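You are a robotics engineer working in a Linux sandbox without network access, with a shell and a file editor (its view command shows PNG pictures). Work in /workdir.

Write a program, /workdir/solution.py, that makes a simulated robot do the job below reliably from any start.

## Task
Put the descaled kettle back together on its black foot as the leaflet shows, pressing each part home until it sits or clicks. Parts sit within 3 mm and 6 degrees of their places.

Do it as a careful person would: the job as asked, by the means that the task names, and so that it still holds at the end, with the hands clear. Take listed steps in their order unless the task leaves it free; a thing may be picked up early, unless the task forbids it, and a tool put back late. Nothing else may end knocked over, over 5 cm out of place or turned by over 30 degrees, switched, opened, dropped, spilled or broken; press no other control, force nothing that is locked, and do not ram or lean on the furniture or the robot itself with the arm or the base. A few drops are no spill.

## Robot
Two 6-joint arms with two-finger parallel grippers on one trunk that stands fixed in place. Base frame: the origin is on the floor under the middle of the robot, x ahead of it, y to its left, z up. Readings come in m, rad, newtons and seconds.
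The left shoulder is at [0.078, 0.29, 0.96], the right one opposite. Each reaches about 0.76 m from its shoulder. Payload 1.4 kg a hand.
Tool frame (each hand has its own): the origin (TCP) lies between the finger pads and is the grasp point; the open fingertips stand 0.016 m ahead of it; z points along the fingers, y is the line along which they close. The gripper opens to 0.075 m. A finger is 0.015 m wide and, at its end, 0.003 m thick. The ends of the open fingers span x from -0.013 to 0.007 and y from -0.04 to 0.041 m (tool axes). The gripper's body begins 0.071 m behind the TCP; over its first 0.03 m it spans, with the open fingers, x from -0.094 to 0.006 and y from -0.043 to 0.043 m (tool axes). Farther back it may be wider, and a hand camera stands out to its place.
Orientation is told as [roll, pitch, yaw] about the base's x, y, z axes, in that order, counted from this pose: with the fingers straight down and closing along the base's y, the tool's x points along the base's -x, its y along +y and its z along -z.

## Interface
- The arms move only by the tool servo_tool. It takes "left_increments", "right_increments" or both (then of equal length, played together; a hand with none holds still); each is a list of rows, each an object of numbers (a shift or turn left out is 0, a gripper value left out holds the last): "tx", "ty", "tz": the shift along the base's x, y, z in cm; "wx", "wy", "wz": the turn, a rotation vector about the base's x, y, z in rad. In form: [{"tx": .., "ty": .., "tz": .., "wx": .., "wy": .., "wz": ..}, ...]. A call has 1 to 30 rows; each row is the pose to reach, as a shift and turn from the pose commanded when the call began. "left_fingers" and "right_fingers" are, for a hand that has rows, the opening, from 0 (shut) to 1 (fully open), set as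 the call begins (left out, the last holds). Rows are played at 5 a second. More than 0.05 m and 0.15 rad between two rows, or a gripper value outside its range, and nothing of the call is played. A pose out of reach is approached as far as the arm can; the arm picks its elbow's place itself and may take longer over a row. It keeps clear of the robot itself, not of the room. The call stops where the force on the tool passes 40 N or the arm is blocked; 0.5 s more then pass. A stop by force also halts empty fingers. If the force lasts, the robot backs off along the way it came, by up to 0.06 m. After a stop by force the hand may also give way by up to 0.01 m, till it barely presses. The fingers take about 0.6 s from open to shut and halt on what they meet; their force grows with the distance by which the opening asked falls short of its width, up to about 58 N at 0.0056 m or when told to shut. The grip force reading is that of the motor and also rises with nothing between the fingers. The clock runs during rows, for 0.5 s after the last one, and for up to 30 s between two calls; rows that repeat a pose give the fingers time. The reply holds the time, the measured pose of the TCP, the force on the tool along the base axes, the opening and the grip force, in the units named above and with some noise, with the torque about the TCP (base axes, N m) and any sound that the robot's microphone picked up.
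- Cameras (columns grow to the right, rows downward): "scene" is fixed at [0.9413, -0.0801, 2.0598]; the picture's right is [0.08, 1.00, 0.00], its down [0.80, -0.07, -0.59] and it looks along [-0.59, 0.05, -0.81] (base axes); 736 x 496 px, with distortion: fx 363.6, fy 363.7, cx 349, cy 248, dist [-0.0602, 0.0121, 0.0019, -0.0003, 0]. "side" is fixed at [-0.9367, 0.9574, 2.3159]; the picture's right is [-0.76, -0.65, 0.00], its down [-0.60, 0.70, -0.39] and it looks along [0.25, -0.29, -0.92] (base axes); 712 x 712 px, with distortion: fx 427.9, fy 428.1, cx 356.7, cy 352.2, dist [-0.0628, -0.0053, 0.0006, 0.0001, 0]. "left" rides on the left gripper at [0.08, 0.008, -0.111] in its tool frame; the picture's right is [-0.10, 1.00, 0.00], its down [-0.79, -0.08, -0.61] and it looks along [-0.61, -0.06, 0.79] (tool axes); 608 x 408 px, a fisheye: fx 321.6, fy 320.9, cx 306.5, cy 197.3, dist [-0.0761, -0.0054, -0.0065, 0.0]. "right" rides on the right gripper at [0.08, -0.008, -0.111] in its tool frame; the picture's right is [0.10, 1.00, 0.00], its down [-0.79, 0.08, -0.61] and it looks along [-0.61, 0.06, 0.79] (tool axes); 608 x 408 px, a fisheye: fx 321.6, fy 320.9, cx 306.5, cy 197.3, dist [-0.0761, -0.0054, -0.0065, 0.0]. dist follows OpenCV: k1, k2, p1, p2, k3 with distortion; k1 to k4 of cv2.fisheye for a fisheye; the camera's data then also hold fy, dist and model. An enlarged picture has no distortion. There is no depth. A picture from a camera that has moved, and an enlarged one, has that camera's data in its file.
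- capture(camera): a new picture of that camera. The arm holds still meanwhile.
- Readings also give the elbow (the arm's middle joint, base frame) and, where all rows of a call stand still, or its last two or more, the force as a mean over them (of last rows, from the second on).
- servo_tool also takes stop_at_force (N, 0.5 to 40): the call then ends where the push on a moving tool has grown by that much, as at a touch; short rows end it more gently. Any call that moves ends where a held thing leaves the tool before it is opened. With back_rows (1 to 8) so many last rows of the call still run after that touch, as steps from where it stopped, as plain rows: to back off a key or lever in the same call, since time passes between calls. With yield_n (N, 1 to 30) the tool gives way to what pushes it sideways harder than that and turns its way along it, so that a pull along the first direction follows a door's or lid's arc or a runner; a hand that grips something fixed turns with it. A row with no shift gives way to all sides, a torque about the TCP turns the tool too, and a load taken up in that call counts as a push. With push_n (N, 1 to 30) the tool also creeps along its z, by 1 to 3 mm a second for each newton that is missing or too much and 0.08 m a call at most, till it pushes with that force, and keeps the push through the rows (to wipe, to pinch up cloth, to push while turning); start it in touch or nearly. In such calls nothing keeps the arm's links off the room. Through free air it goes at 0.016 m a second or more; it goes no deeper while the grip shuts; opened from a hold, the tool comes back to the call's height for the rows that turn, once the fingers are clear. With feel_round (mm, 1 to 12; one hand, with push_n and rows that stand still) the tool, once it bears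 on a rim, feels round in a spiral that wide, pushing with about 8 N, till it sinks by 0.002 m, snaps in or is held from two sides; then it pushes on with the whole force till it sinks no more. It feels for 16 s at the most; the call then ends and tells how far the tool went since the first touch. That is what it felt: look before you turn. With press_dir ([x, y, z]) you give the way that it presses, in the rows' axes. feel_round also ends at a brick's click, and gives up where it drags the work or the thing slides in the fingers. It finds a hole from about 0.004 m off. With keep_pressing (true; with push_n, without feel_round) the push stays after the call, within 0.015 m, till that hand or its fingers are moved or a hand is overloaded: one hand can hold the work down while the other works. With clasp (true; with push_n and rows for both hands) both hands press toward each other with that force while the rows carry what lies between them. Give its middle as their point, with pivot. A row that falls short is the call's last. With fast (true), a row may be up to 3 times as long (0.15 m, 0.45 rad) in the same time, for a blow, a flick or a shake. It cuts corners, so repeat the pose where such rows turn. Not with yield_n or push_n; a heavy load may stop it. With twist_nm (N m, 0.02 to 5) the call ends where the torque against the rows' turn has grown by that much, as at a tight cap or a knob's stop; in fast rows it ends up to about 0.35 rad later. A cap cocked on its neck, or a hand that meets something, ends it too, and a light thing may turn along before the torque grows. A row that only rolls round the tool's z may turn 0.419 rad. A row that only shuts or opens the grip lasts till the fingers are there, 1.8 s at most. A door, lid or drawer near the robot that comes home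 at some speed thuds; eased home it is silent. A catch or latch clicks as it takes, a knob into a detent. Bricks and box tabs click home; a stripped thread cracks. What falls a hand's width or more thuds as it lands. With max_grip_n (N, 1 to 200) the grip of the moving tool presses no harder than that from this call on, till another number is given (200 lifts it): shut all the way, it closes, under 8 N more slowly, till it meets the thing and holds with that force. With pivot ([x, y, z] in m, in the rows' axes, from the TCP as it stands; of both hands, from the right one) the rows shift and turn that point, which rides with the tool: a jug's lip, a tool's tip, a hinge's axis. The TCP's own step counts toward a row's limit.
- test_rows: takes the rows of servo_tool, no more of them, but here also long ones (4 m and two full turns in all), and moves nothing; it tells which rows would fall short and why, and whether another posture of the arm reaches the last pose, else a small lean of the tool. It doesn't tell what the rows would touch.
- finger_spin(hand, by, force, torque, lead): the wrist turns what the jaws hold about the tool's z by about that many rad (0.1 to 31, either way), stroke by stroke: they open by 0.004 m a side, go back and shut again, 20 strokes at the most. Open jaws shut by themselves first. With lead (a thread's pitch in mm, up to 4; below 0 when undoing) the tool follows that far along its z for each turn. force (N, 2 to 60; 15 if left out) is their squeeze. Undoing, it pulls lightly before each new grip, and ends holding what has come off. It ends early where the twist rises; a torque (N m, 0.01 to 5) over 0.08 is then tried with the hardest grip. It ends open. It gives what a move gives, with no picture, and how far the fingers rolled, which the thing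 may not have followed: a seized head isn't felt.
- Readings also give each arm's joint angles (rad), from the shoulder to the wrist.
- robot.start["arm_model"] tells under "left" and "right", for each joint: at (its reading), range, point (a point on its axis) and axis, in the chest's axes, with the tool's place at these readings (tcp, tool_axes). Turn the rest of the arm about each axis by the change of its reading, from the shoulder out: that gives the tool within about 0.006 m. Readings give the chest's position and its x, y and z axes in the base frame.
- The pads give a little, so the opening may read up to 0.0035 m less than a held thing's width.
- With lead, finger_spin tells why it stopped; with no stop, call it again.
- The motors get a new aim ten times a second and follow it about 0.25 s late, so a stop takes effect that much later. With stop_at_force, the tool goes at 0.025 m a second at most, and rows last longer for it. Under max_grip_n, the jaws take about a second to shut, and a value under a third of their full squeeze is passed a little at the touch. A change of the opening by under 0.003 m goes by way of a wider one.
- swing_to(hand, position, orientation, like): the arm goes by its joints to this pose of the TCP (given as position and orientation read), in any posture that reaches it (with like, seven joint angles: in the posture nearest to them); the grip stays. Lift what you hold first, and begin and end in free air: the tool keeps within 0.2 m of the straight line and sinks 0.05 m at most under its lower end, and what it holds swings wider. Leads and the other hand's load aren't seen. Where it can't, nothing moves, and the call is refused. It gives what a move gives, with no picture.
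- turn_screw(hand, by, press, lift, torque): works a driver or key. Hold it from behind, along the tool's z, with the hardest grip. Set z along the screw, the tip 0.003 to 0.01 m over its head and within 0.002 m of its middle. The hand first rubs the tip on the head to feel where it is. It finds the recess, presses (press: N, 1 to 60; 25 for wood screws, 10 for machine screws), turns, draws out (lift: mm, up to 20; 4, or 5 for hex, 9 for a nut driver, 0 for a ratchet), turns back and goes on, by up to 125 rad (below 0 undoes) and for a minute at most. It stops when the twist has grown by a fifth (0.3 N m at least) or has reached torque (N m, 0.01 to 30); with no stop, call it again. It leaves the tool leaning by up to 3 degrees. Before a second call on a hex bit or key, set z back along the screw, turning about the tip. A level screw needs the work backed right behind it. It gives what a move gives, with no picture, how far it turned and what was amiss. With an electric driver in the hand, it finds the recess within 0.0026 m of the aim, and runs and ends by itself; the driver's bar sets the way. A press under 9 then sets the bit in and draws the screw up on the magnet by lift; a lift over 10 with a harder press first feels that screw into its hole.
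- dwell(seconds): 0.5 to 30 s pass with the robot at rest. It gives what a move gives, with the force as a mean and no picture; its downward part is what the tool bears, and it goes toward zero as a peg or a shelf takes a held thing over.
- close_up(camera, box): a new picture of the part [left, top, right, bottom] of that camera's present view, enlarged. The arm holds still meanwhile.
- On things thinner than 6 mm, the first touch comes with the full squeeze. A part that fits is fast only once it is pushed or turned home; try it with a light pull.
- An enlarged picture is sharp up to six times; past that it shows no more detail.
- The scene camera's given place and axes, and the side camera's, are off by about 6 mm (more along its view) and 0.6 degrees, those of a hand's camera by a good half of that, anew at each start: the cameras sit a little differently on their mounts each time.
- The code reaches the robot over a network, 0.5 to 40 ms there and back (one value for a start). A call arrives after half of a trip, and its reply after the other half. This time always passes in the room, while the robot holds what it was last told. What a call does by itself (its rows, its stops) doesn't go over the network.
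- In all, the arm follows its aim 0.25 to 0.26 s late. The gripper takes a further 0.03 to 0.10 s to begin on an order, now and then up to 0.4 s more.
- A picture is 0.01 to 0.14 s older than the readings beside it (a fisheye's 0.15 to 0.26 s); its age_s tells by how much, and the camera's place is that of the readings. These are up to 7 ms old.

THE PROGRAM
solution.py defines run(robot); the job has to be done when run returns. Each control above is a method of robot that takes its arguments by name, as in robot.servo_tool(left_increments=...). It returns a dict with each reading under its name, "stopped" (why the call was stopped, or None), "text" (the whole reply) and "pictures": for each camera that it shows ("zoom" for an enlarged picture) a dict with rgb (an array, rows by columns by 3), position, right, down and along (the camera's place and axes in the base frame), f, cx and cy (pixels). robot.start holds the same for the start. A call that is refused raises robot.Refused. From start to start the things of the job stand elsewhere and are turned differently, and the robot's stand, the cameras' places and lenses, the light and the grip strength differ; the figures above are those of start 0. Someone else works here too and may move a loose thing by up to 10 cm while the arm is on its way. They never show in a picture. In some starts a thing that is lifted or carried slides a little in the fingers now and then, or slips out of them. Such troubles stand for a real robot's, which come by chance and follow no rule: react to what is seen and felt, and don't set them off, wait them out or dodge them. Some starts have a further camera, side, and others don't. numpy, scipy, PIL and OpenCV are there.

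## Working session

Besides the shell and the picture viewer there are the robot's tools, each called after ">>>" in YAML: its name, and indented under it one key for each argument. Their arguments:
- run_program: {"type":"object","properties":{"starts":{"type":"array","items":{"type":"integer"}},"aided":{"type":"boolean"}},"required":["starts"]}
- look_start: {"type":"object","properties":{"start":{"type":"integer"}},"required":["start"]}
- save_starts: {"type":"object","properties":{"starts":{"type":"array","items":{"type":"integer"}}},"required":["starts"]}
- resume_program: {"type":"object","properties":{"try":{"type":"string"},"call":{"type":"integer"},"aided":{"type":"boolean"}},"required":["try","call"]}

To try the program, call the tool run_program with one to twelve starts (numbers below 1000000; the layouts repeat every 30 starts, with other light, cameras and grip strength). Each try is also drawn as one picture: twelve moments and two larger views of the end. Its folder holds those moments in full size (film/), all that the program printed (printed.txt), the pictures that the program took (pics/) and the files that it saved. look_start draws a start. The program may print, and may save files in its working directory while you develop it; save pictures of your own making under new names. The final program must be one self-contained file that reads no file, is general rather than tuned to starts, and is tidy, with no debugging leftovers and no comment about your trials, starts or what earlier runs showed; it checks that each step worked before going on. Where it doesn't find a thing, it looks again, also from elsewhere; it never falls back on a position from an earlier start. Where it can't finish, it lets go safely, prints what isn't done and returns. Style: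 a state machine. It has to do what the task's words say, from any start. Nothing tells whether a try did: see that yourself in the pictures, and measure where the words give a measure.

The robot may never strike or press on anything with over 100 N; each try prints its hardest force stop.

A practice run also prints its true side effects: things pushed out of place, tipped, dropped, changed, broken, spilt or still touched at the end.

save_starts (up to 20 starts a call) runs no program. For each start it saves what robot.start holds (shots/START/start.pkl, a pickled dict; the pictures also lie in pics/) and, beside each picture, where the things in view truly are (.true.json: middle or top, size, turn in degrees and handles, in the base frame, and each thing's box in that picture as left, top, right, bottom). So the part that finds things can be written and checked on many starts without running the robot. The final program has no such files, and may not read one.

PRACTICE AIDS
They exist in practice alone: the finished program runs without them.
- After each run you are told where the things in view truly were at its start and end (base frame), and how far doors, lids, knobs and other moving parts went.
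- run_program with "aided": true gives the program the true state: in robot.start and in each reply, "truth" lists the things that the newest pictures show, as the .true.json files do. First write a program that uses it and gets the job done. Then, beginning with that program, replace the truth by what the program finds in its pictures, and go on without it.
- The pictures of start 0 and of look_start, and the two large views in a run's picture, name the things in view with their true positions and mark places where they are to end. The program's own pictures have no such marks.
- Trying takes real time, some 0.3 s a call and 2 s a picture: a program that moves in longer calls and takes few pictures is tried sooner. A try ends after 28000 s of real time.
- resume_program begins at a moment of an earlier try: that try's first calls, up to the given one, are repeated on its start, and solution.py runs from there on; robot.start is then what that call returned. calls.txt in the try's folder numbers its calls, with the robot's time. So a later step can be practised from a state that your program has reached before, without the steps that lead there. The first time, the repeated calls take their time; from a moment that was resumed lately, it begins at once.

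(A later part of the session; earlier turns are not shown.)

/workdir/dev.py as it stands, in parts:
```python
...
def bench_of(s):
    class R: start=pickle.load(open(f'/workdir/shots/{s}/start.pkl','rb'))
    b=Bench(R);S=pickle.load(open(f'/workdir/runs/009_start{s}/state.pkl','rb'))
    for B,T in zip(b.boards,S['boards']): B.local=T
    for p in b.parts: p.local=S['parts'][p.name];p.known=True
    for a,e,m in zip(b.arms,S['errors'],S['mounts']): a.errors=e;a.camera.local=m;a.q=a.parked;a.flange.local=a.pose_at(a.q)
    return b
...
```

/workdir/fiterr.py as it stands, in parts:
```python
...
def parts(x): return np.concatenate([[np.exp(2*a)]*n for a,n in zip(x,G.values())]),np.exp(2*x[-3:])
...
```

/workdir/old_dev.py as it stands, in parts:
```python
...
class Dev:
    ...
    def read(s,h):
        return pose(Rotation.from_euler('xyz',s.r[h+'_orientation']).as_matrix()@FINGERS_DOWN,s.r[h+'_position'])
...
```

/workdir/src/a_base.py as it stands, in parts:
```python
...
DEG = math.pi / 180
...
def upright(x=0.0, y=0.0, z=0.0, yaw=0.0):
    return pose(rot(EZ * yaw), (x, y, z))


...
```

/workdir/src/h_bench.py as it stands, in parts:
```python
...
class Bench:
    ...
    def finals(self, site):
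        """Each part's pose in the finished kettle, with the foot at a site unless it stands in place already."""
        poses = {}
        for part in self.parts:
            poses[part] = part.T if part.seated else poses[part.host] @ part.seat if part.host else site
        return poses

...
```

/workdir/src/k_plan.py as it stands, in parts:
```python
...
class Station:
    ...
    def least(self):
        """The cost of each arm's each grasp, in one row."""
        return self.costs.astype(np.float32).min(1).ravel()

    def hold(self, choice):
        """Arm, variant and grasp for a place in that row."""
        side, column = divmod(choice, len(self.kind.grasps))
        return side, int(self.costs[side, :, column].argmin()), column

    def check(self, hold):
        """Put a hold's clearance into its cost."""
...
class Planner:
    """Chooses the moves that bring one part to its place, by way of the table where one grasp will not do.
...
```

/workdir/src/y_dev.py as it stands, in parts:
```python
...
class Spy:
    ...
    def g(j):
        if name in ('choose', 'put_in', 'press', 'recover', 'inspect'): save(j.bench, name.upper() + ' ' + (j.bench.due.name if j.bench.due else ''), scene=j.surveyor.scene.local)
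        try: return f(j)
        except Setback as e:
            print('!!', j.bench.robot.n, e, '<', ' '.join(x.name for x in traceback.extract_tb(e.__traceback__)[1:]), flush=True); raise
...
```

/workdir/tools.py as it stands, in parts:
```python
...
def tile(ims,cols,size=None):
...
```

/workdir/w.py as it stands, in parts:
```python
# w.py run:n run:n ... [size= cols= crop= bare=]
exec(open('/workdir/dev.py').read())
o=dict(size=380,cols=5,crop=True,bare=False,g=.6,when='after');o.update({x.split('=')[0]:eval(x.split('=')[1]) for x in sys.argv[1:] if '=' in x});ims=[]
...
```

```bash
cd /workdir && cat > /tmp/t.py <<'E'
exec(open('/workdir/dev.py').read())
b=bench_of(5);h=[p for p in b.parts if p.name=='handle'][0]
for p in b.parts[b.parts.index(h)+1:]: p.known=False
for x,y in ((.395,-.02),(.38,-.06),(.395,-.06),(.41,-.06),(.425,-.06)):
    o=[]
    for yaw in range(45,86,5):
        for p in b.parts: p.seated=False
        b.site=upright(x,y,.74,yaw*DEG)
        for p,T in list(b.finals(b.site).items())[:b.parts.index(h)]: p.local=T;p.seated=True
        P=Planner(b,h);S=P.seat;k=P.kind;r=[]
        shaft=np.array([g.point[2]<.1 for g in k.grasps]);ex=np.abs(k.tools[:,0,1])>.9
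        for sel in (ex,):
            c=np.where(np.tile(sel,2),np.tile(k.penalties,2),np.inf)+np.tile(np.where(k.tools[:,2,2]>-.87,0,np.inf),2)
            while True:
                t=S.least()+c;i=t.argmin();hd=S.hold(i)
                if hd in S.stops or t[i]>9: break
                S.check(hd)
            r.append('%s%.1f'%('lr'[hd[0]],t[i]))
        o.append('%d:'%yaw+'/'.join(r))
    print(x,y,' '.join(o),flush=True)
E
time python3 /tmp/t.py
```

```text
0.395 -0.02 45:l4.0 50:l4.0 55:l4.1 60:r1.6 65:r1.1 70:r1.2 75:r1.5 80:r2.7 85:r3.9
0.38 -0.06 45:l4.0 50:r1.4 55:r1.1 60:r1.0 65:r1.1 70:r1.2 75:r1.5 80:l3.9 85:l3.9
0.395 -0.06 45:l3.9 50:r1.6 55:r1.1 60:r1.0 65:r1.1 70:r1.3 75:r1.7 80:l3.9 85:l3.9
0.41 -0.06 45:l3.9 50:l3.9 55:r1.2 60:r1.0 65:r1.2 70:r1.4 75:r2.2 80:l3.9 85:l3.9
0.425 -0.06 45:l3.9 50:l3.9 55:r1.4 60:r1.1 65:r1.2 70:r1.6 75:l3.9 80:l3.9 85:l3.8
real	0m19.729s
user	0m19.420s
sys	0m0.292s
```

>>> run_program:
  starts: [0,1,2,3,4,5,6,7,8,9]
  aided: true

```text
start 0: the program ran to its end; ended at 109 s after 58 calls; force stops 0; side effects: none; picture: runs/021_start0/film.png
truly, at the start (base frame, m): kettle foot middle [0.555, -0.026, 0.765], turned 176.0 degrees; control block middle [0.483, -0.515, 0.747], turned -151.0 degrees; heating plate middle [0.398, -0.021, 0.753], turned -92.0 degrees; seal ring middle [0.426, 0.431, 0.756], turned -108.0 degrees; limescale filter middle [0.4, -0.543, 0.744], turned 139.0 degrees; steam pipe middle [0.538, -0.215, 0.783], turned -90.0 degrees; water gauge middle [0.518, -0.275, 0.796], turned -90.0 degrees; thermostat middle [0.342, -0.428, 0.749], turned 129.0 degrees; thermostat middle [0.532, -0.415, 0.757], turned 121.0 degrees; steel jug middle [0.467, 0.225,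 0.81], turned 32.0 degrees; kettle handle middle [0.357, -0.234, 0.761], turned -138.0 degrees; switch block middle [0.472, -0.249, 0.758], turned -153.0 degrees; pilot lens middle [0.586, -0.173, 0.749], turned 149.0 degrees; rocker cap middle [0.568, -0.458, 0.748], turned -52.0 degrees; dished lid middle [0.613, -0.326, 0.763], turned -177.0 degrees; lid knob middle [0.524, -0.129, 0.75], turned -39.0 degrees
truly, at the end (base frame, m): kettle foot middle [0.555, -0.026, 0.765], turned 176.0 degrees; control block middle [0.483, -0.515, 0.747], turned -151.0 degrees; heating plate middle [0.398, -0.021, 0.753], turned -92.0 degrees; seal ring middle [0.426, 0.431, 0.756], turned -108.0 degrees; limescale filter middle [0.4, -0.543, 0.744], turned 139.0 degrees; steam pipe middle [0.538, -0.215, 0.783], turned -90.0 degrees; water gauge middle [0.518, -0.275, 0.796], turned -90.0 degrees; thermostat middle [0.342, -0.428, 0.749], turned 129.0 degrees; thermostat middle [0.532, -0.415, 0.757], turned 121.0 degrees; steel jug middle [0.467, 0.225, 0.81], turned 32.0 degrees; kettle handle middle [0.357, -0.234, 0.761], turned -138.0 degrees; switch block middle [0.472, -0.249, 0.758], turned -153.0 degrees; pilot lens middle [0.586, -0.173, 0.749], turned 149.0 degrees; rocker cap middle [0.568, -0.458, 0.748], turned -52.0 degrees; dished lid middle [0.613, -0.326, 0.763], turned -177.0 degrees; lid knob middle [0.524, -0.129, 0.75], turned -39.0 degrees
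!! CRASH ^^^^^^^^^^^^^^^^^^^^^^

start 1: the program ran to its end; ended at 112 s after 58 calls; force stops 0; side effects: none; picture: runs/021_start1/film.png
truly, at the start (base frame, m): kettle foot middle [0.625, -0.005, 0.765], turned -14.0 degrees; control block middle [0.432, -0.536, 0.747], turned -137.0 degrees; heating plate middle [0.406, 0.11, 0.758], turned 2.0 degrees; seal ring middle [0.379, 0.323, 0.757], turned -168.0 degrees; limescale filter middle [0.396, -0.252, 0.752], turned 148.0 degrees; steam pipe middle [0.538, -0.215, 0.783], turned -90.0 degrees; water gauge middle [0.518, -0.275, 0.796], turned -90.0 degrees; thermostat middle [0.337, -0.323, 0.749], turned 97.0 degrees; thermostat middle [0.534, -0.127, 0.749], turned 149.0 degrees; steel jug middle [0.583, 0.401, 0.81], turned -5.0 degrees; kettle handle middle [0.623, -0.296, 0.761], turned 112.0 degrees; switch block middle [0.333, -0.424, 0.75], turned -136.0 degrees; pilot lens middle [0.355, -0.195, 0.757], turned -31.0 degrees; rocker cap middle [0.435, -0.266, 0.756], turned 38.0 degrees; dished lid middle [0.581, -0.427, 0.763], turned 103.0 degrees; lid knob middle [0.386, -0.15, 0.75], turned 86.0 degrees
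truly, at the end (base frame, m): kettle foot middle [0.625, -0.005, 0.765], turned -14.0 degrees; control block middle [0.432, -0.536, 0.747], turned -137.0 degrees; heating plate middle [0.406, 0.11, 0.758], turned 2.0 degrees; seal ring middle [0.379, 0.323, 0.757], turned -168.0 degrees; limescale filter middle [0.396, -0.252, 0.752], turned 148.0 degrees; steam pipe middle [0.538, -0.215, 0.783], turned -90.0 degrees; water gauge middle [0.518, -0.275, 0.796], turned -90.0 degrees; thermostat middle [0.337, -0.323, 0.749], turned 97.0 degrees; thermostat middle [0.534, -0.127, 0.749], turned 149.0 degrees; steel jug middle [0.583, 0.401, 0.81], turned -5.0 degrees; kettle handle middle [0.623, -0.296, 0.761], turned 112.0 degrees; switch block middle [0.333, -0.424, 0.75], turned -136.0 degrees; pilot lens middle [0.355, -0.195, 0.757], turned -31.0 degrees; rocker cap middle [0.435, -0.266, 0.756], turned 38.0 degrees; dished lid middle [0.581, -0.427, 0.763], turned 103.0 degrees; lid knob middle [0.386, -0.15, 0.75], turned 86.0 degrees
!! CRASH ^^^^^^^^^^^^^^^^^^^^^^

start 2: the program ran to its end; ended at 112 s after 56 calls; force stops 0; side effects: none; picture: runs/021_start2/film.png
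truly, at the start (base frame, m): kettle foot middle [0.451, 0.025, 0.765], turned -30.0 degrees; control block middle [0.52, -0.451, 0.747], turned 2.0 degrees; heating plate middle [0.295, 0.196, 0.761], turned -110.0 degrees; seal ring middle [0.316, 0.481, 0.754], turned 106.0 degrees; limescale filter middle [0.321, 0.033, 0.744], turned 111.0 degrees; steam pipe middle [0.438, -0.165, 0.783], turned -90.0 degrees; water gauge middle [0.418, -0.225, 0.796], turned -90.0 degrees; thermostat middle [0.464, -0.112, 0.749], turned 165.0 degrees; thermostat middle [0.236, -0.212, 0.749], turned -168.0 degrees; steel jug middle [0.546, 0.414, 0.811], turned -131.0 degrees; kettle handle middle [0.277, -0.065, 0.753], turned 164.0 degrees; switch block middle [0.384, -0.102, 0.75], turned -96.0 degrees; pilot lens middle [0.22, -0.311, 0.749], turned 92.0 degrees; rocker cap middle [0.512, -0.121, 0.748], turned 5.0 degrees; dished lid middle [0.361, -0.411, 0.762], turned -7.0 degrees; lid knob middle [0.57, -0.154, 0.758], turned -111.0 degrees
truly, at the end (base frame, m): kettle foot middle [0.451, 0.025, 0.765], turned -30.0 degrees; control block middle [0.52, -0.451, 0.747], turned 2.0 degrees; heating plate middle [0.295, 0.196, 0.761], turned -110.0 degrees; seal ring middle [0.316, 0.481, 0.754], turned 106.0 degrees; limescale filter middle [0.321, 0.033, 0.744], turned 111.0 degrees; steam pipe middle [0.438, -0.165, 0.783], turned -90.0 degrees; water gauge middle [0.418, -0.225, 0.796], turned -90.0 degrees; thermostat middle [0.464, -0.112, 0.749], turned 165.0 degrees; thermostat middle [0.236, -0.212, 0.749], turned -168.0 degrees; steel jug middle [0.546, 0.414, 0.811], turned -131.0 degrees; kettle handle middle [0.277, -0.065, 0.753], turned 164.0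 degrees; switch block middle [0.384, -0.102, 0.75], turned -96.0 degrees; pilot lens middle [0.22, -0.311, 0.749], turned 92.0 degrees; rocker cap middle [0.512, -0.121, 0.748], turned 5.0 degrees; dished lid middle [0.361, -0.411, 0.762], turned -7.0 degrees; lid knob middle [0.57, -0.154, 0.758], turned -111.0 degrees
!! CRASH ^^^^^^^^^^^^^^^^^^^^^^

start 3: the program ran to its end; ended at 112 s after 54 calls; force stops 0; side effects: none; picture: runs/021_start3/film.png
truly, at the start (base frame, m): kettle foot middle [0.487, -0.122, 0.765], turned -30.0 degrees; control block middle [0.364, -0.48, 0.755], turned 176.0 degrees; heating plate middle [0.368, 0.115, 0.761], turned 109.0 degrees; seal ring middle [0.415, 0.376, 0.756], turned 121.0 degrees; limescale filter middle [0.644, -0.081, 0.744], turned -161.0 degrees; steam pipe middle [0.488, -0.265, 0.783], turned -90.0 degrees; water gauge middle [0.468, -0.325, 0.796], turned -90.0 degrees; thermostat middle [0.554, -0.324, 0.757], turned 114.0 degrees; thermostat middle [0.288, -0.422, 0.749], turned -144.0 degrees; steel jug middle [0.628, 0.33, 0.81], turned 27.0 degrees; kettle handle middle [0.313, -0.134, 0.753], turned 91.0 degrees; switch block middle [0.449, 0.002, 0.75], turned 2.0 degrees; pilot lens middle [0.631, -0.268, 0.749], turned 141.0 degrees; rocker cap middle [0.429, -0.506, 0.748], turned -88.0 degrees; dished lid middle [0.568, -0.454, 0.763], turned 95.0 degrees; lid knob middle [0.321, -0.22, 0.755], turned -4.0 degrees
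truly, at the end (base frame, m): kettle foot middle [0.487, -0.122, 0.765], turned -30.0 degrees; control block middle [0.364, -0.48, 0.755], turned 176.0 degrees; heating plate middle [0.368, 0.115, 0.761], turned 109.0 degrees; seal ring middle [0.415, 0.376, 0.756], turned 121.0 degrees; limescale filter middle [0.644, -0.081, 0.744], turned -161.0 degrees; steam pipe middle [0.488, -0.265, 0.783], turned -90.0 degrees; water gauge middle [0.468, -0.325, 0.796], turned -90.0 degrees; thermostat middle [0.554, -0.324, 0.757], turned 114.0 degrees; thermostat middle [0.288, -0.422, 0.749], turned -144.0 degrees; steel jug middle [0.628, 0.33, 0.81], turned 27.0 degrees; kettle handle middle [0.313, -0.134, 0.753], turned 91.0 degrees; switch block middle [0.449, 0.002, 0.75], turned 2.0 degrees; pilot lens middle [0.631, -0.268, 0.749], turned 141.0 degrees; rocker cap middle [0.429, -0.506, 0.748], turned -88.0 degrees; dished lid middle [0.568, -0.454, 0.763], turned 95.0 degrees; lid knob middle [0.321, -0.22, 0.755], turned -4.0 degrees
!! CRASH ^^^^^^^^^^^^^^^^^^^^^^

start 4: the program ran to its end; ended at 118 s after 60 calls; force stops 0; side effects: none; picture: runs/021_start4/film.png
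truly, at the start (base frame, m): kettle foot middle [0.489, -0.081, 0.765], turned 91.0 degrees; control block middle [0.301, -0.467, 0.755], turned 58.0 degrees; heating plate middle [0.391, 0.128, 0.761], turned -37.0 degrees; seal ring middle [0.483, 0.34, 0.757], turned 29.0 degrees; limescale filter middle [0.441, -0.459, 0.752], turned -112.0 degrees; steam pipe middle [0.488, -0.265, 0.783], turned -90.0 degrees; water gauge middle [0.468, -0.325, 0.796], turned -90.0 degrees; thermostat middle [0.326, -0.246, 0.757], turned -127.0 degrees; thermostat middle [0.385, -0.463, 0.757], turned -117.0 degrees; steel jug middle [0.58, 0.138, 0.81], turned 70.0 degrees; kettle handle middle [0.454, -0.381, 0.761], turned 107.0 degrees; switch block middle [0.552, -0.202, 0.75], turned 75.0 degrees; pilot lens middle [0.443, -0.533, 0.749], turned 105.0 degrees; rocker cap middle [0.622, -0.331, 0.756], turned 93.0 degrees; dished lid middle [0.572, -0.504, 0.763], turned 101.0 degrees; lid knob middle [0.356, -0.002, 0.75], turned 127.0 degrees
truly, at the end (base frame, m): kettle foot middle [0.489, -0.081, 0.765], turned 91.0 degrees; control block middle [0.301, -0.467, 0.755], turned 58.0 degrees; heating plate middle [0.391, 0.128, 0.761], turned -37.0 degrees; seal ring middle [0.483, 0.34, 0.757], turned 29.0 degrees; limescale filter middle [0.441, -0.459, 0.752], turned -112.0 degrees; steam pipe middle [0.488, -0.265, 0.783], turned -90.0 degrees; water gauge middle [0.468, -0.325, 0.796], turned -90.0 degrees; thermostat middle [0.326, -0.246, 0.757], turned -127.0 degrees; thermostat middle [0.385, -0.463, 0.757], turned -117.0 degrees; steel jug middle [0.58, 0.138, 0.81], turned 70.0 degrees; kettle handle middle [0.454, -0.381, 0.761], turned 107.0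 degrees; switch block middle [0.552, -0.202, 0.75], turned 75.0 degrees; pilot lens middle [0.443, -0.533, 0.749], turned 105.0 degrees; rocker cap middle [0.622, -0.331, 0.756], turned 93.0 degrees; dished lid middle [0.572, -0.504, 0.763], turned 101.0 degrees; lid knob middle [0.356, -0.002, 0.75], turned 127.0 degrees
!! CRASH ^^^^^^^^^^^^^^^^^^^^^^

start 5: the program ran to its end; ended at 107 s after 56 calls; force stops 0; side effects: none; picture: runs/021_start5/film.png
truly, at the start (base frame, m): kettle foot middle [0.458, -0.137, 0.765], turned 25.0 degrees; control block middle [0.342, -0.462, 0.752], turned -173.0 degrees; heating plate middle [0.391, 0.087, 0.761], turned -81.0 degrees; seal ring middle [0.411, 0.29, 0.757], turned -142.0 degrees; limescale filter middle [0.611, -0.15, 0.744], turned -68.0 degrees; steam pipe middle [0.538, -0.315, 0.783], turned -90.0 degrees; water gauge middle [0.518, -0.375, 0.796], turned -90.0 degrees; thermostat middle [0.67, -0.295, 0.757], turned -148.0 degrees; thermostat middle [0.368, -0.251, 0.749], turned -46.0 degrees; steel jug middle [0.596, 0.321, 0.81], turned 76.0 degrees; kettle handle middle [0.583, 0.028, 0.758], turned 27.0 degrees; switch block middle [0.528, -0.259, 0.75], turned -160.0 degrees; rocker cap middle [0.408, -0.412, 0.756], turned 9.0 degrees; dished lid middle [0.609, -0.517, 0.763], turned 104.0 degrees; lid knob middle [0.463, -0.542, 0.758], turned -54.0 degrees; teakettle parts board middle [0.513, -0.415, 0.762], turned -90.0 degrees
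truly, at the end (base frame, m): kettle foot middle [0.458, -0.137, 0.765], turned 25.0 degrees; control block middle [0.342, -0.462, 0.752], turned -173.0 degrees; heating plate middle [0.391, 0.087, 0.761], turned -81.0 degrees; seal ring middle [0.411, 0.29, 0.757], turned -142.0 degrees; limescale filter middle [0.611, -0.15, 0.744], turned -68.0 degrees; steam pipe middle [0.538, -0.315, 0.783], turned -90.0 degrees; water gauge middle [0.518, -0.375, 0.796], turned -90.0 degrees; thermostat middle [0.67, -0.295, 0.757], turned -148.0 degrees; thermostat middle [0.368, -0.251, 0.749], turned -46.0 degrees; steel jug middle [0.596, 0.321, 0.81], turned 76.0 degrees; kettle handle middle [0.583, 0.028, 0.758], turned 27.0 degrees; switch block middle [0.528, -0.259, 0.75], turned -160.0 degrees; rocker cap middle [0.408, -0.412, 0.756], turned 9.0 degrees; dished lid middle [0.609, -0.517, 0.763], turned 104.0 degrees; lid knob middle [0.463, -0.542, 0.758], turned -54.0 degrees; teakettle parts board middle [0.519, 0.196, 0.744], turned -91.0 degrees
!! CRASH ^^^^^^^^^^^^^^^^^^^^^^

start 6: the program ran to its end; ended at 135 s after 58 calls; force stops 0; side effects: none; picture: runs/021_start6/film.png
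truly, at the start (base frame, m): kettle foot middle [0.598, -0.028, 0.765], turned 1.0 degrees; control block middle [0.498, -0.343, 0.755], turned 176.0 degrees; heating plate middle [0.402, 0.067, 0.753], turned 12.0 degrees; seal ring middle [0.397, 0.428, 0.755], turned 55.0 degrees; limescale filter middle [0.33, -0.367, 0.748], turned -22.0 degrees; steam pipe middle [0.538, -0.215, 0.783], turned -90.0 degrees; water gauge middle [0.518, -0.275, 0.796], turned -90.0 degrees; thermostat middle [0.422, -0.063, 0.749], turned -145.0 degrees; thermostat middle [0.331, -0.211, 0.749], turned -85.0 degrees; steel jug middle [0.632, 0.277, 0.81], turned 8.0 degrees; kettle handle middle [0.496, -0.194, 0.763], turned -19.0 degrees; switch block middle [0.385, -0.379, 0.758], turned -95.0 degrees; pilot lens middle [0.397, -0.471, 0.749], turned -33.0 degrees; rocker cap middle [0.364, -0.241, 0.756], turned -166.0 degrees; dished lid middle [0.598, -0.37, 0.763], turned -90.0 degrees; lid knob middle [0.496, -0.459, 0.756], turned -106.0 degrees
truly, at the end (base frame, m): kettle foot middle [0.598, -0.028, 0.765], turned 1.0 degrees; control block middle [0.498, -0.343, 0.755], turned 176.0 degrees; heating plate middle [0.402, 0.067, 0.753], turned 12.0 degrees; seal ring middle [0.396, 0.428, 0.755], turned 55.0 degrees; limescale filter middle [0.33, -0.367, 0.748], turned -22.0 degrees; steam pipe middle [0.538, -0.215, 0.783], turned -90.0 degrees; water gauge middle [0.518, -0.275, 0.796], turned -90.0 degrees; thermostat middle [0.422, -0.063, 0.749], turned -145.0 degrees; thermostat middle [0.331, -0.211, 0.749], turned -85.0 degrees; steel jug middle [0.575, 0.288, 0.81], turned 7.0 degrees; kettle handle middle [0.496, -0.194, 0.763], turned -19.0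 degrees; switch block middle [0.385, -0.379, 0.758], turned -95.0 degrees; pilot lens middle [0.397, -0.471, 0.749], turned -33.0 degrees; rocker cap middle [0.364, -0.241, 0.756], turned -166.0 degrees; dished lid middle [0.598, -0.37, 0.763], turned -90.0 degrees; lid knob middle [0.496, -0.459, 0.756], turned -106.0 degrees
!! 54 the first thermostat is not where it was thought to be < choose check_table check_table
!! CRASH ^^^^^^^^^^^^^^^^^^^^^

start 7: the program ran to its end; ended at 122 s after 57 calls; force stops 0; side effects: none; picture: runs/021_start7/film.png
truly, at the start (base frame, m): kettle foot middle [0.55, -0.022, 0.765], turned -8.0 degrees; control block middle [0.422, -0.517, 0.752], turned -76.0 degrees; heating plate middle [0.393, 0.113, 0.76], turned -91.0 degrees; seal ring middle [0.468, 0.245, 0.757], turned 168.0 degrees; limescale filter middle [0.481, -0.183, 0.744], turned 132.0 degrees; steam pipe middle [0.538, -0.265, 0.783], turned -90.0 degrees; water gauge middle [0.518, -0.325, 0.796], turned -90.0 degrees; thermostat middle [0.663, -0.378, 0.757], turned -123.0 degrees; thermostat middle [0.569, -0.299, 0.757], turned 161.0 degrees; steel jug middle [0.687, 0.165, 0.81], turned -28.0 degrees; kettle handle middle [0.546, -0.154, 0.753], turned 98.0 degrees; switch block middle [0.338, -0.404, 0.75], turned -112.0 degrees; pilot lens middle [0.486, -0.308, 0.757], turned 77.0 degrees; rocker cap middle [0.39, -0.439, 0.756], turned 25.0 degrees; dished lid middle [0.614, -0.52, 0.761], turned 167.0 degrees; lid knob middle [0.352, -0.154, 0.75], turned 26.0 degrees
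truly, at the end (base frame, m): kettle foot middle [0.55, -0.022, 0.765], turned -8.0 degrees; control block middle [0.422, -0.517, 0.752], turned -76.0 degrees; heating plate middle [0.393, 0.113, 0.76], turned -91.0 degrees; seal ring middle [0.468, 0.245, 0.757], turned 168.0 degrees; limescale filter middle [0.481, -0.183, 0.744], turned 132.0 degrees; steam pipe middle [0.538, -0.265, 0.783], turned -90.0 degrees; water gauge middle [0.518, -0.325, 0.796], turned -90.0 degrees; thermostat middle [0.663, -0.378, 0.757], turned -123.0 degrees; thermostat middle [0.569, -0.299, 0.757], turned 161.0 degrees; steel jug middle [0.687, 0.165, 0.81], turned -28.0 degrees; kettle handle middle [0.546, -0.154, 0.753], turned 98.0 degrees; switch block middle [0.338, -0.404, 0.75], turned -112.0 degrees; pilot lens middle [0.486, -0.308, 0.757], turned 77.0 degrees; rocker cap middle [0.39, -0.439, 0.756], turned 25.0 degrees; dished lid middle [0.614, -0.52, 0.761], turned 167.0 degrees; lid knob middle [0.352, -0.154, 0.75], turned 26.0 degrees
!! CRASH ^^^^^^^^^^^^^^^^^^^^^^

start 8: the program ran to its end; ended at 108 s after 57 calls; force stops 0; side effects: none; picture: runs/021_start8/film.png
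truly, at the start (base frame, m): kettle foot middle [0.395, -0.128, 0.765], turned 1.0 degrees; control block middle [0.451, -0.64, 0.747], turned -2.0 degrees; heating plate middle [0.386, 0.046, 0.761], turned 156.0 degrees; seal ring middle [0.518, 0.33, 0.756], turned 90.0 degrees; limescale filter middle [0.423, -0.378, 0.752], turned -120.0 degrees; steam pipe middle [0.538, -0.315, 0.783], turned -90.0 degrees; water gauge middle [0.518, -0.375, 0.796], turned -90.0 degrees; thermostat middle [0.579, -0.326, 0.757], turned 72.0 degrees; thermostat middle [0.553, -0.386, 0.757], turned 68.0 degrees; steel jug middle [0.607, 0.119, 0.81], turned 161.0 degrees; kettle handle middle [0.556, -0.241, 0.753], turned 145.0 degrees; switch block middle [0.369, -0.236, 0.75], turned -173.0 degrees; pilot lens middle [0.521, -0.106, 0.749], turned 18.0 degrees; rocker cap middle [0.378, -0.613, 0.748], turned 127.0 degrees; dished lid middle [0.616, -0.536, 0.763], turned 37.0 degrees; lid knob middle [0.447, -0.23, 0.75], turned 49.0 degrees
truly, at the end (base frame, m): kettle foot middle [0.395, -0.128, 0.765], turned 1.0 degrees; control block middle [0.451, -0.64, 0.747], turned -2.0 degrees; heating plate middle [0.386, 0.046, 0.761], turned 156.0 degrees; seal ring middle [0.518, 0.33, 0.756], turned 90.0 degrees; limescale filter middle [0.423, -0.378, 0.752], turned -120.0 degrees; steam pipe middle [0.538, -0.315, 0.783], turned -90.0 degrees; water gauge middle [0.518, -0.375, 0.796], turned -90.0 degrees; thermostat middle [0.579, -0.326, 0.757], turned 72.0 degrees; thermostat middle [0.553, -0.386, 0.757], turned 68.0 degrees; steel jug middle [0.607, 0.119, 0.81], turned 161.0 degrees; kettle handle middle [0.556, -0.241, 0.753], turned 145.0 degrees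; switch block middle [0.369, -0.236, 0.75], turned -173.0 degrees; pilot lens middle [0.521, -0.106, 0.749], turned 18.0 degrees; rocker cap middle [0.378, -0.613, 0.748], turned 127.0 degrees; dished lid middle [0.616, -0.536, 0.763], turned 37.0 degrees; lid knob middle [0.447, -0.23, 0.75], turned 49.0 degrees
!! CRASH ^^^^^^^^^^^^^^^^^^^^^^

start 9: the program ran to its end; ended at 117 s after 56 calls; force stops 0; side effects: none; picture: runs/021_start9/film.png
truly, at the start (base frame, m): kettle foot middle [0.522, -0.033, 0.765], turned -121.0 degrees; control block middle [0.316, -0.444, 0.755], turned -90.0 degrees; heating plate middle [0.364, 0.177, 0.761], turned -175.0 degrees; seal ring middle [0.39, 0.445, 0.755], turned 131.0 degrees; limescale filter middle [0.333, -0.044, 0.744], turned 2.0 degrees; steam pipe middle [0.492, -0.218, 0.783], turned -92.0 degrees; water gauge middle [0.47, -0.277, 0.796], turned -92.0 degrees; thermostat middle [0.359, -0.332, 0.757], turned -61.0 degrees; thermostat middle [0.399, -0.122, 0.749], turned 61.0 degrees; steel jug middle [0.618, 0.366, 0.811], turned -178.0 degrees; kettle handle middle [0.388, 0.022, 0.753], turned -87.0 degrees; switch block middle [0.328, -0.106, 0.75], turned -118.0 degrees; pilot lens middle [0.549, -0.214, 0.757], turned -118.0 degrees; rocker cap middle [0.593, -0.306, 0.756], turned 0.0 degrees; dished lid middle [0.516, -0.477, 0.761], turned 125.0 degrees; lid knob middle [0.623, -0.227, 0.758], turned 53.0 degrees
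truly, at the end (base frame, m): kettle foot middle [0.522, -0.033, 0.765], turned -121.0 degrees; control block middle [0.316, -0.444, 0.755], turned -90.0 degrees; heating plate middle [0.364, 0.177, 0.761], turned -175.0 degrees; seal ring middle [0.39, 0.445, 0.755], turned 131.0 degrees; limescale filter middle [0.333, -0.044, 0.744], turned 2.0 degrees; steam pipe middle [0.492, -0.218, 0.783], turned -92.0 degrees; water gauge middle [0.47, -0.277, 0.796], turned -92.0 degrees; thermostat middle [0.359, -0.332, 0.757], turned -61.0 degrees; thermostat middle [0.399, -0.122, 0.749], turned 61.0 degrees; steel jug middle [0.618, 0.366, 0.811], turned -178.0 degrees; kettle handle middle [0.388, 0.022, 0.753], turned -87.0 degrees; switch block middle [0.328, -0.106, 0.75], turned -118.0 degrees; pilot lens middle [0.549, -0.214, 0.757], turned -118.0 degrees; rocker cap middle [0.593, -0.306, 0.756], turned 0.0 degrees; dished lid middle [0.516, -0.477, 0.761], turned 125.0 degrees; lid knob middle [0.623, -0.227, 0.758], turned 53.0 degrees
!! CRASH ^^^^^^^^^^^^^^^^^^^^^^
```

```bash
cd /workdir && tail -20 runs/021_start0/log.txt | cut -c1-250 && cat src/y_dev.py
```

```text
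   [1] 
== CHOOSE foot  call 53  t 94 cpu 12
  table foot 82/0 bloc 43/0 ther 60/0 ther 68/0 plat 68/0 seal 78/0 jug 68/0 pipe 71/0 filt 65/0 gaug 61/0 hand 74/0 swit 75/0 cap 83/0 lens 23/0 lid 69/0 knob 99/0
heating plate l0.6[27/7 27/7] pinch [ 0.  0. 18.] pad [-1.  0.  7.] from [ 0.4  -0.02  0.74] to [0.6  0.35 0.75] rise 22 call 55
!! CRASH ^^^^^^^^^^^^^^^^^^^^^^
  File "solution.py", line 3235, in look_fit
    r = _fit(s, *a, **k); dump(s, bodies); sh, tu = gap(T0, p.local)
                          ~~~~^^^^^^^^^^^
  File "solution.py", line 3232, in dump
    pickle.dump(dict(pics=pics, before=s.before, after=state_of(s.bench), bodies=[getattr(b, 'name', 'rack') for b in bodies], truth=s.bench.robot.truth), open('look_%04d.pkl' % s.n, 'wb'))
    ~~~~~~~~~~~^^^^^^^^^^^^^^^^^^^^^^^^^^^^^^^^^^^^^^^^^^^^^^^^^^^^^^^^^^^^^^^^^^^^^^^^^^^^^^^^^^^^^^^^^^^^^^^^^^^^^^^^^^^^^^^^^^^^^^^^^^^^^^^^^^^^^^^^^^^^^^^^^^^^^^^^^^^^^^^^^^^^^^^^^^^^^^
_pickle.PicklingError: Can't pickle <class '<run_path>.Part'>: import of module '<run_path>' failed



# ---- dev only
import pickle, os, sys, time, glob, traceback
np.set_printoptions(precision=2, suppress=True, linewidth=200)
class Spy:
    def __init__(s, r, n=0): s.r = r; s.n = n; s.start = r.start; s.Refused = r.Refused; s.t = 0; s.truth = {}
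    def __getattr__(s, k):
        def f(**kw):
            s.n += 1
            o = getattr(s.r, k)(**kw)
            s.t = o.get('time_s', s.t)
            if s.t > LIMIT[0]: raise TimeoutError
            for t in o.get('truth') or []: s.truth[t['name']] = t
            if k == 'servo_tool':
                extra = [l for l in o['text'].split('\n') if not l.startswith(('left_', 'right_', 'time_s', 'chest', 'truth')) and 'allow a turn' not in l]
                extra = ' | '.join(extra)
                if extra not in SEEN or o['stopped'] or 'heard' in extra or 'reach' in extra: print('   [%d] %s' % (s.n, extra[:300]))
                SEEN.add(extra)
            return o
        return f
SEEN = set(); LIMIT = [1e9]
def frames_of(b):
    F = {'rack': b.boards[0], 'board': b.boards[1]}
    F.update({p.name: p for p in b.parts})
    for a in b.arms: F.update({a.name + k: f for k, f in dict(flange=a.flange, tool=a.tool, camera=a.camera, f0=a.fingers[0], f1=a.fingers[1]).items()})
    return F
PLAIN = (int, float, bool, str, np.ndarray, np.floating, np.bool_, type(None), Counter)
def state_of(b):
    F = frames_of(b); N = {id(f): k for k, f in F.items()}
    S = {k: ({x: v for x, v in vars(f).items() if isinstance(v, PLAIN) and x not in ('seat', 'parent', 'shape', 'host')}, N.get(id(f.parent))) for k, f in F.items()}
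    A = [({x: v for x, v in vars(a).items() if isinstance(v, PLAIN) and x != 'held'}, {k: v for k, v in a.reply.items() if k != 'pictures'}, a.held and a.held.name) for a in b.arms]
    for x, a in zip(A, b.arms): x[0]['_lag'] = vars(a.lag)
    return pickle.loads(pickle.dumps((S, A, dict(site=b.site, spurned={p.name: p.spurned for p in b.parts}))))
def restore(b, st):
    F = frames_of(b)
    for k, (v, par) in st[0].items(): vars(F[k]).update(v); F[k].parent = F.get(par)
    if len(st) > 2:
        b.site = st[2]['site']
        for p in b.parts: p.spurned = st[2]['spurned'][p.name]
    for a, (v, r, h) in zip(b.arms, st[1]): vars(a).update(v); a.reply = r; a.held = F.get(h); vars(a.lag).update(v.get('_lag', {}))
def save(b, tag, **more):
    print('== %s  call %d  t %.0f cpu %.0f' % (tag, b.robot.n, b.robot.t, time.process_time()), flush=True)
    pickle.dump((state_of(b), more), open('state_%d.pkl' % b.robot.n, 'wb'))
def resume(robot, run, call):
    spy = Spy(robot, call); spy.start = pickle.load(open('/workdir/runs/%s/start.pkl' % run, 'rb'))
    pickle.dump(spy.start, open('start.pkl', 'wb'))
    b = Bench(spy); st, more = pickle.load(open('/workdir/runs/%s/state_%d.pkl' % (run, call), 'rb')); restore(b, st)
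    return b, more
def fresh(robot):
    pickle.dump(robot.start, open('start.pkl', 'wb'))
    return Bench(Spy(robot))
_look = Look.__init__; _fit = Look.consider
def look_init(s, bench, arms, *a, **k):
    _look(s, bench, arms, *a, **k); s.n = bench.robot.n; s.names = [x.name for x in arms]; s.before = state_of(bench); dump(s, [])
def dump(s, bodies):
    pics = [(n, cv2.imencode('.jpg', p.levels[0], [1, 95, cv2.IMWRITE_JPEG_SAMPLING_FACTOR, cv2.IMWRITE_JPEG_SAMPLING_FACTOR_444])[1], vars(p.lens)) for n, p in zip(s.names, s.pictures)]
    pickle.dump(dict(pics=pics, before=s.before, after=state_of(s.bench), bodies=[getattr(b, 'name', 'rack') for b in bodies], truth=s.bench.robot.truth), open('look_%04d.pkl' % s.n, 'wb'))
def look_fit(s, *a, **k):
    bodies = s.bodies; p = bodies[0]; T0 = s.before.get(p, [p.local])[0]
    r = _fit(s, *a, **k); dump(s, bodies); sh, tu = gap(T0, p.local)
    text = '  look %d g%d/%d %s %s' % (s.n, np.argmax([x[0] for x in s.results]), len(s.results), ' '.join('%.2f' % s.verdict(b) for b in bodies[:4]), 'held' if p.parent is not None and p.parent.shape is None else 'free')
    text += ' d %s %s' % (f1(sh / MM), f1(tu / DEG))
    if len(bodies) > 1 and getattr(p, 'host', None) is bodies[1] and s.bench.rack not in bodies: text += ' MISS %s %s' % (f1(p.miss()[0] / MM), f1(p.miss()[1] / DEG))
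    print(text, 'slop', ' '.join(f1(t.local[:3, 3] / MM) for t in s.tools), 'F', [x for x in s.bench.arms if x.name == s.names[0]][0].force[2], flush=True)
    return r
def f1(v): return '[' + ' '.join('%.1f' % x for x in v) + ']'
Look.__init__ = look_init; Look.consider = look_fit

def mv(m):
    if not m: return 'NONE'
    t=lambda s:s and '%.0f/%.0f'%(math.acos(np.clip(-s.tool[2,2],-1,1))/DEG,(s.opening-m.grasp.width)*500)
    return '%s%.1f[%s %s] pinch %s pad %s'%(m.arm.name[0],m.cost,t(m.source),t(m.target),m.grasp.point/MM,carry(inv(m.grasp.tool),m.grasp.point)/MM)
_hinit = Handling.__init__
def hinit(h, b, p, m):
    print(p.name, mv(m), 'from', p.T[:3, 3], 'to', m.target.part[:3, 3], 'rise %.0f' % (m.target.rise / MM), 'call', b.robot.n, flush=True); _hinit(h, b, p, m)
Handling.__init__ = hinit
VERBOSE = [0]
_follow = Arm.follow
def follow(a, path, *x, **k):
    q0 = a.q; _follow(a, path, *x, **k); T = a.pose_at(path[-1])
    if VERBOSE[0]: print('    move', a.name[0], ''.join(str(j + 1) for j in range(6) if abs(path[-1][j] - q0[j]) > 1e-5).ljust(6), f1(gap(T, a.flange.T)[0] / MM), '%.1f' % (norm(gap(T, a.flange.T)[1]) / DEG), 'Fz', a.force[2], *(a.lag.values.T * 1e3).round(0).astype(int))
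Arm.follow = follow
_sf = Arm.set_fingers
def sf(a, w, **k):
    _sf(a, w, **k)
    if w is None: print('  grip %.1f force %.0f' % (a.width / MM, a.reply[a.name + '_grasp_force']))
Arm.set_fingers = sf

_bear = Arm.bear
def bear(a, T, f, *x, **k):
    _bear(a, T, f, *x, **k); print('  bear %.0f: Fz %.1f short %s' % (abs(f[2]), a.force[2], f1(gap(T, a.tool.T)[0] / MM)))
Arm.bear = bear

def _wrap_state(name):
    f = getattr(Job, name)
    def g(j):
        if name in ('choose', 'put_in', 'press', 'recover', 'inspect'): save(j.bench, name.upper() + ' ' + (j.bench.due.name if j.bench.due else ''), scene=j.surveyor.scene.local)
        try: return f(j)
        except Setback as e:
            print('!!', j.bench.robot.n, e, '<', ' '.join(x.name for x in traceback.extract_tb(e.__traceback__)[1:]), flush=True); raise
    setattr(Job, name, g)
for _s in State:
    if _s is not State.END: _wrap_state(_s.name.lower())
_search = Survey.search
def search(sv, part, scans, *a):
    r = _search(sv, part, scans, *a)
    if sv.bench.site is not None or r[0] < .52: print('  search', part.name, len(scans), '%.2f' % r[0], r[1] is not None and (r[1][:3, 3], r[1][2, :3]), 'call', sv.bench.robot.n)
    return r
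Survey.search = search
def job_from(robot, run, call):
    b, more = resume(robot, run, call); j = Job.__new__(Job); B = Bench.__new__; Bench_ = globals()['Bench']
    globals()['Bench'] = lambda r: b; j.__init__(b.robot); globals()['Bench'] = Bench_
    j.surveyor.scene.local = more['scene']; j.surveyed = True
    return j
def quiet(f):
    out = sys.stdout; sys.stdout = open('log.txt', 'w', buffering=1)
    try: f()
    except TimeoutError: print('TIME')
    except Exception: print('!! CRASH', traceback.format_exc()[-700:])
    finally:
        sys.stdout = out; L = open('log.txt').read().split('\n')
        print('\n'.join([l[:150] for l in L if l.startswith('!!')][:14] + L[-2:]))

_verdict = verdict
def check_table(s, _f=Search.check_table):
    o = []
    def v(pics, p, sc): x = _verdict(pics, p, sc); o.append('%s %.0f/%.0f' % (p.kind.name[:4], 100 * x, 100 * p.last_sight[1])); return x
    globals()['verdict'] = v
    try: _f(s)
    finally: globals()['verdict'] = _verdict; print('  table', ' '.join(o))
Search.check_table = check_table
def start_number(robot):
    for f in glob.glob('/workdir/shots/*/start.pkl'):
        if np.allclose(pickle.load(open(f, 'rb'))['pictures']['scene']['position'], robot.start['pictures']['scene']['position'], atol=1e-3): return int(f.split('/')[-2])
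def only(job, names):
    b = job.bench; keep = [p for p in b.parts if p.kind.name in names.split()]
    b.parts = keep + [p for p in b.parts if p not in keep]
    Bench.due = property(lambda s: next((p for p in keep if not p.seated), None))
    job.inspected = True
```

```bash
cd /workdir && wc -l src/*.py && cat runs/021_start6/log.txt | cut -c1-220 | tail -40
```

```text
   202 src/a_base.py
    54 src/b_camera.py
   225 src/c_shape.py
    51 src/d_paint.py
   299 src/e_fit.py
   301 src/f_parts.py
   296 src/g_arm.py
   291 src/h_bench.py
   224 src/i_survey.py
    92 src/j_room.py
   264 src/k_plan.py
   169 src/l_eyes.py
   416 src/m_skills.py
   127 src/n_seek.py
   163 src/o_job.py
   140 src/y_dev.py
  3314 total
   [1] 
  search water gauge 1 0.18 (array([ 0.51, -0.27,  0.75]), array([-0.01,  0.  ,  1.  ])) call 11
  search rocker cap 1 0.01 (array([ 0.38, -0.21,  0.75]), array([ 0., -0.,  1.])) call 11
  search first thermostat 1 0.29 (array([ 0.32, -0.21,  0.74]), array([0.  , 0.01, 1.  ])) call 11
  search second thermostat 1 0.29 (array([ 0.32, -0.21,  0.74]), array([0.  , 0.01, 1.  ])) call 11
  search jug 15 0.41 (array([0.6 , 0.29, 0.75]), array([0., 0., 1.])) call 51
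  search second thermostat 15 0.21 (array([ 0.32, -0.21,  0.74]), array([-0.  , -0.02,  1.  ])) call 51
  search jug 15 0.41 (array([0.6 , 0.29, 0.75]), array([0., 0., 1.])) call 51
== CHOOSE foot  call 51  t 94 cpu 69
  table foot 75/0 bloc 85/0 ther 6/0
!! 54 the first thermostat is not where it was thought to be < choose check_table check_table
Setback: the first thermostat is not where it was thought to be.
== RECOVER foot  call 54  t 94 cpu 71
!! CRASH ^^^^^^^^^^^^^^^^^^^^^
  File "solution.py", line 3235, in look_fit
    r = _fit(s, *a, **k); dump(s, bodies); sh, tu = gap(T0, p.local)
                          ~~~~^^^^^^^^^^^
  File "solution.py", line 3232, in dump
    pickle.dump(dict(pics=pics, before=s.before, after=state_of(s.bench), bodies=[getattr(b, 'name', 'rack') for b in bodies], truth=s.bench.robot.truth), open('look_%04d.pkl' % s.n, 'wb'))
    ~~~~~~~~~~~^^^^^^^^^^^^^^^^^^^^^^^^^^^^^^^^^^^^^^^^^^^^^^^^^^^^^^^^^^^^^^^^^^^^^^^^^^^^^^^^^^^^^^^^^^^^^^^^^^^^^^^^^^^^^^^^^^^^^^^^^^^^^^^^^^^^^^^^^^^^^^^^^^^^^^^^^^^^^^^^^^^^^^^^^^^^^^
_pickle.PicklingError: Can't pickle <class '<run_path>.Frame'>: import of module '<run_path>' failed
```

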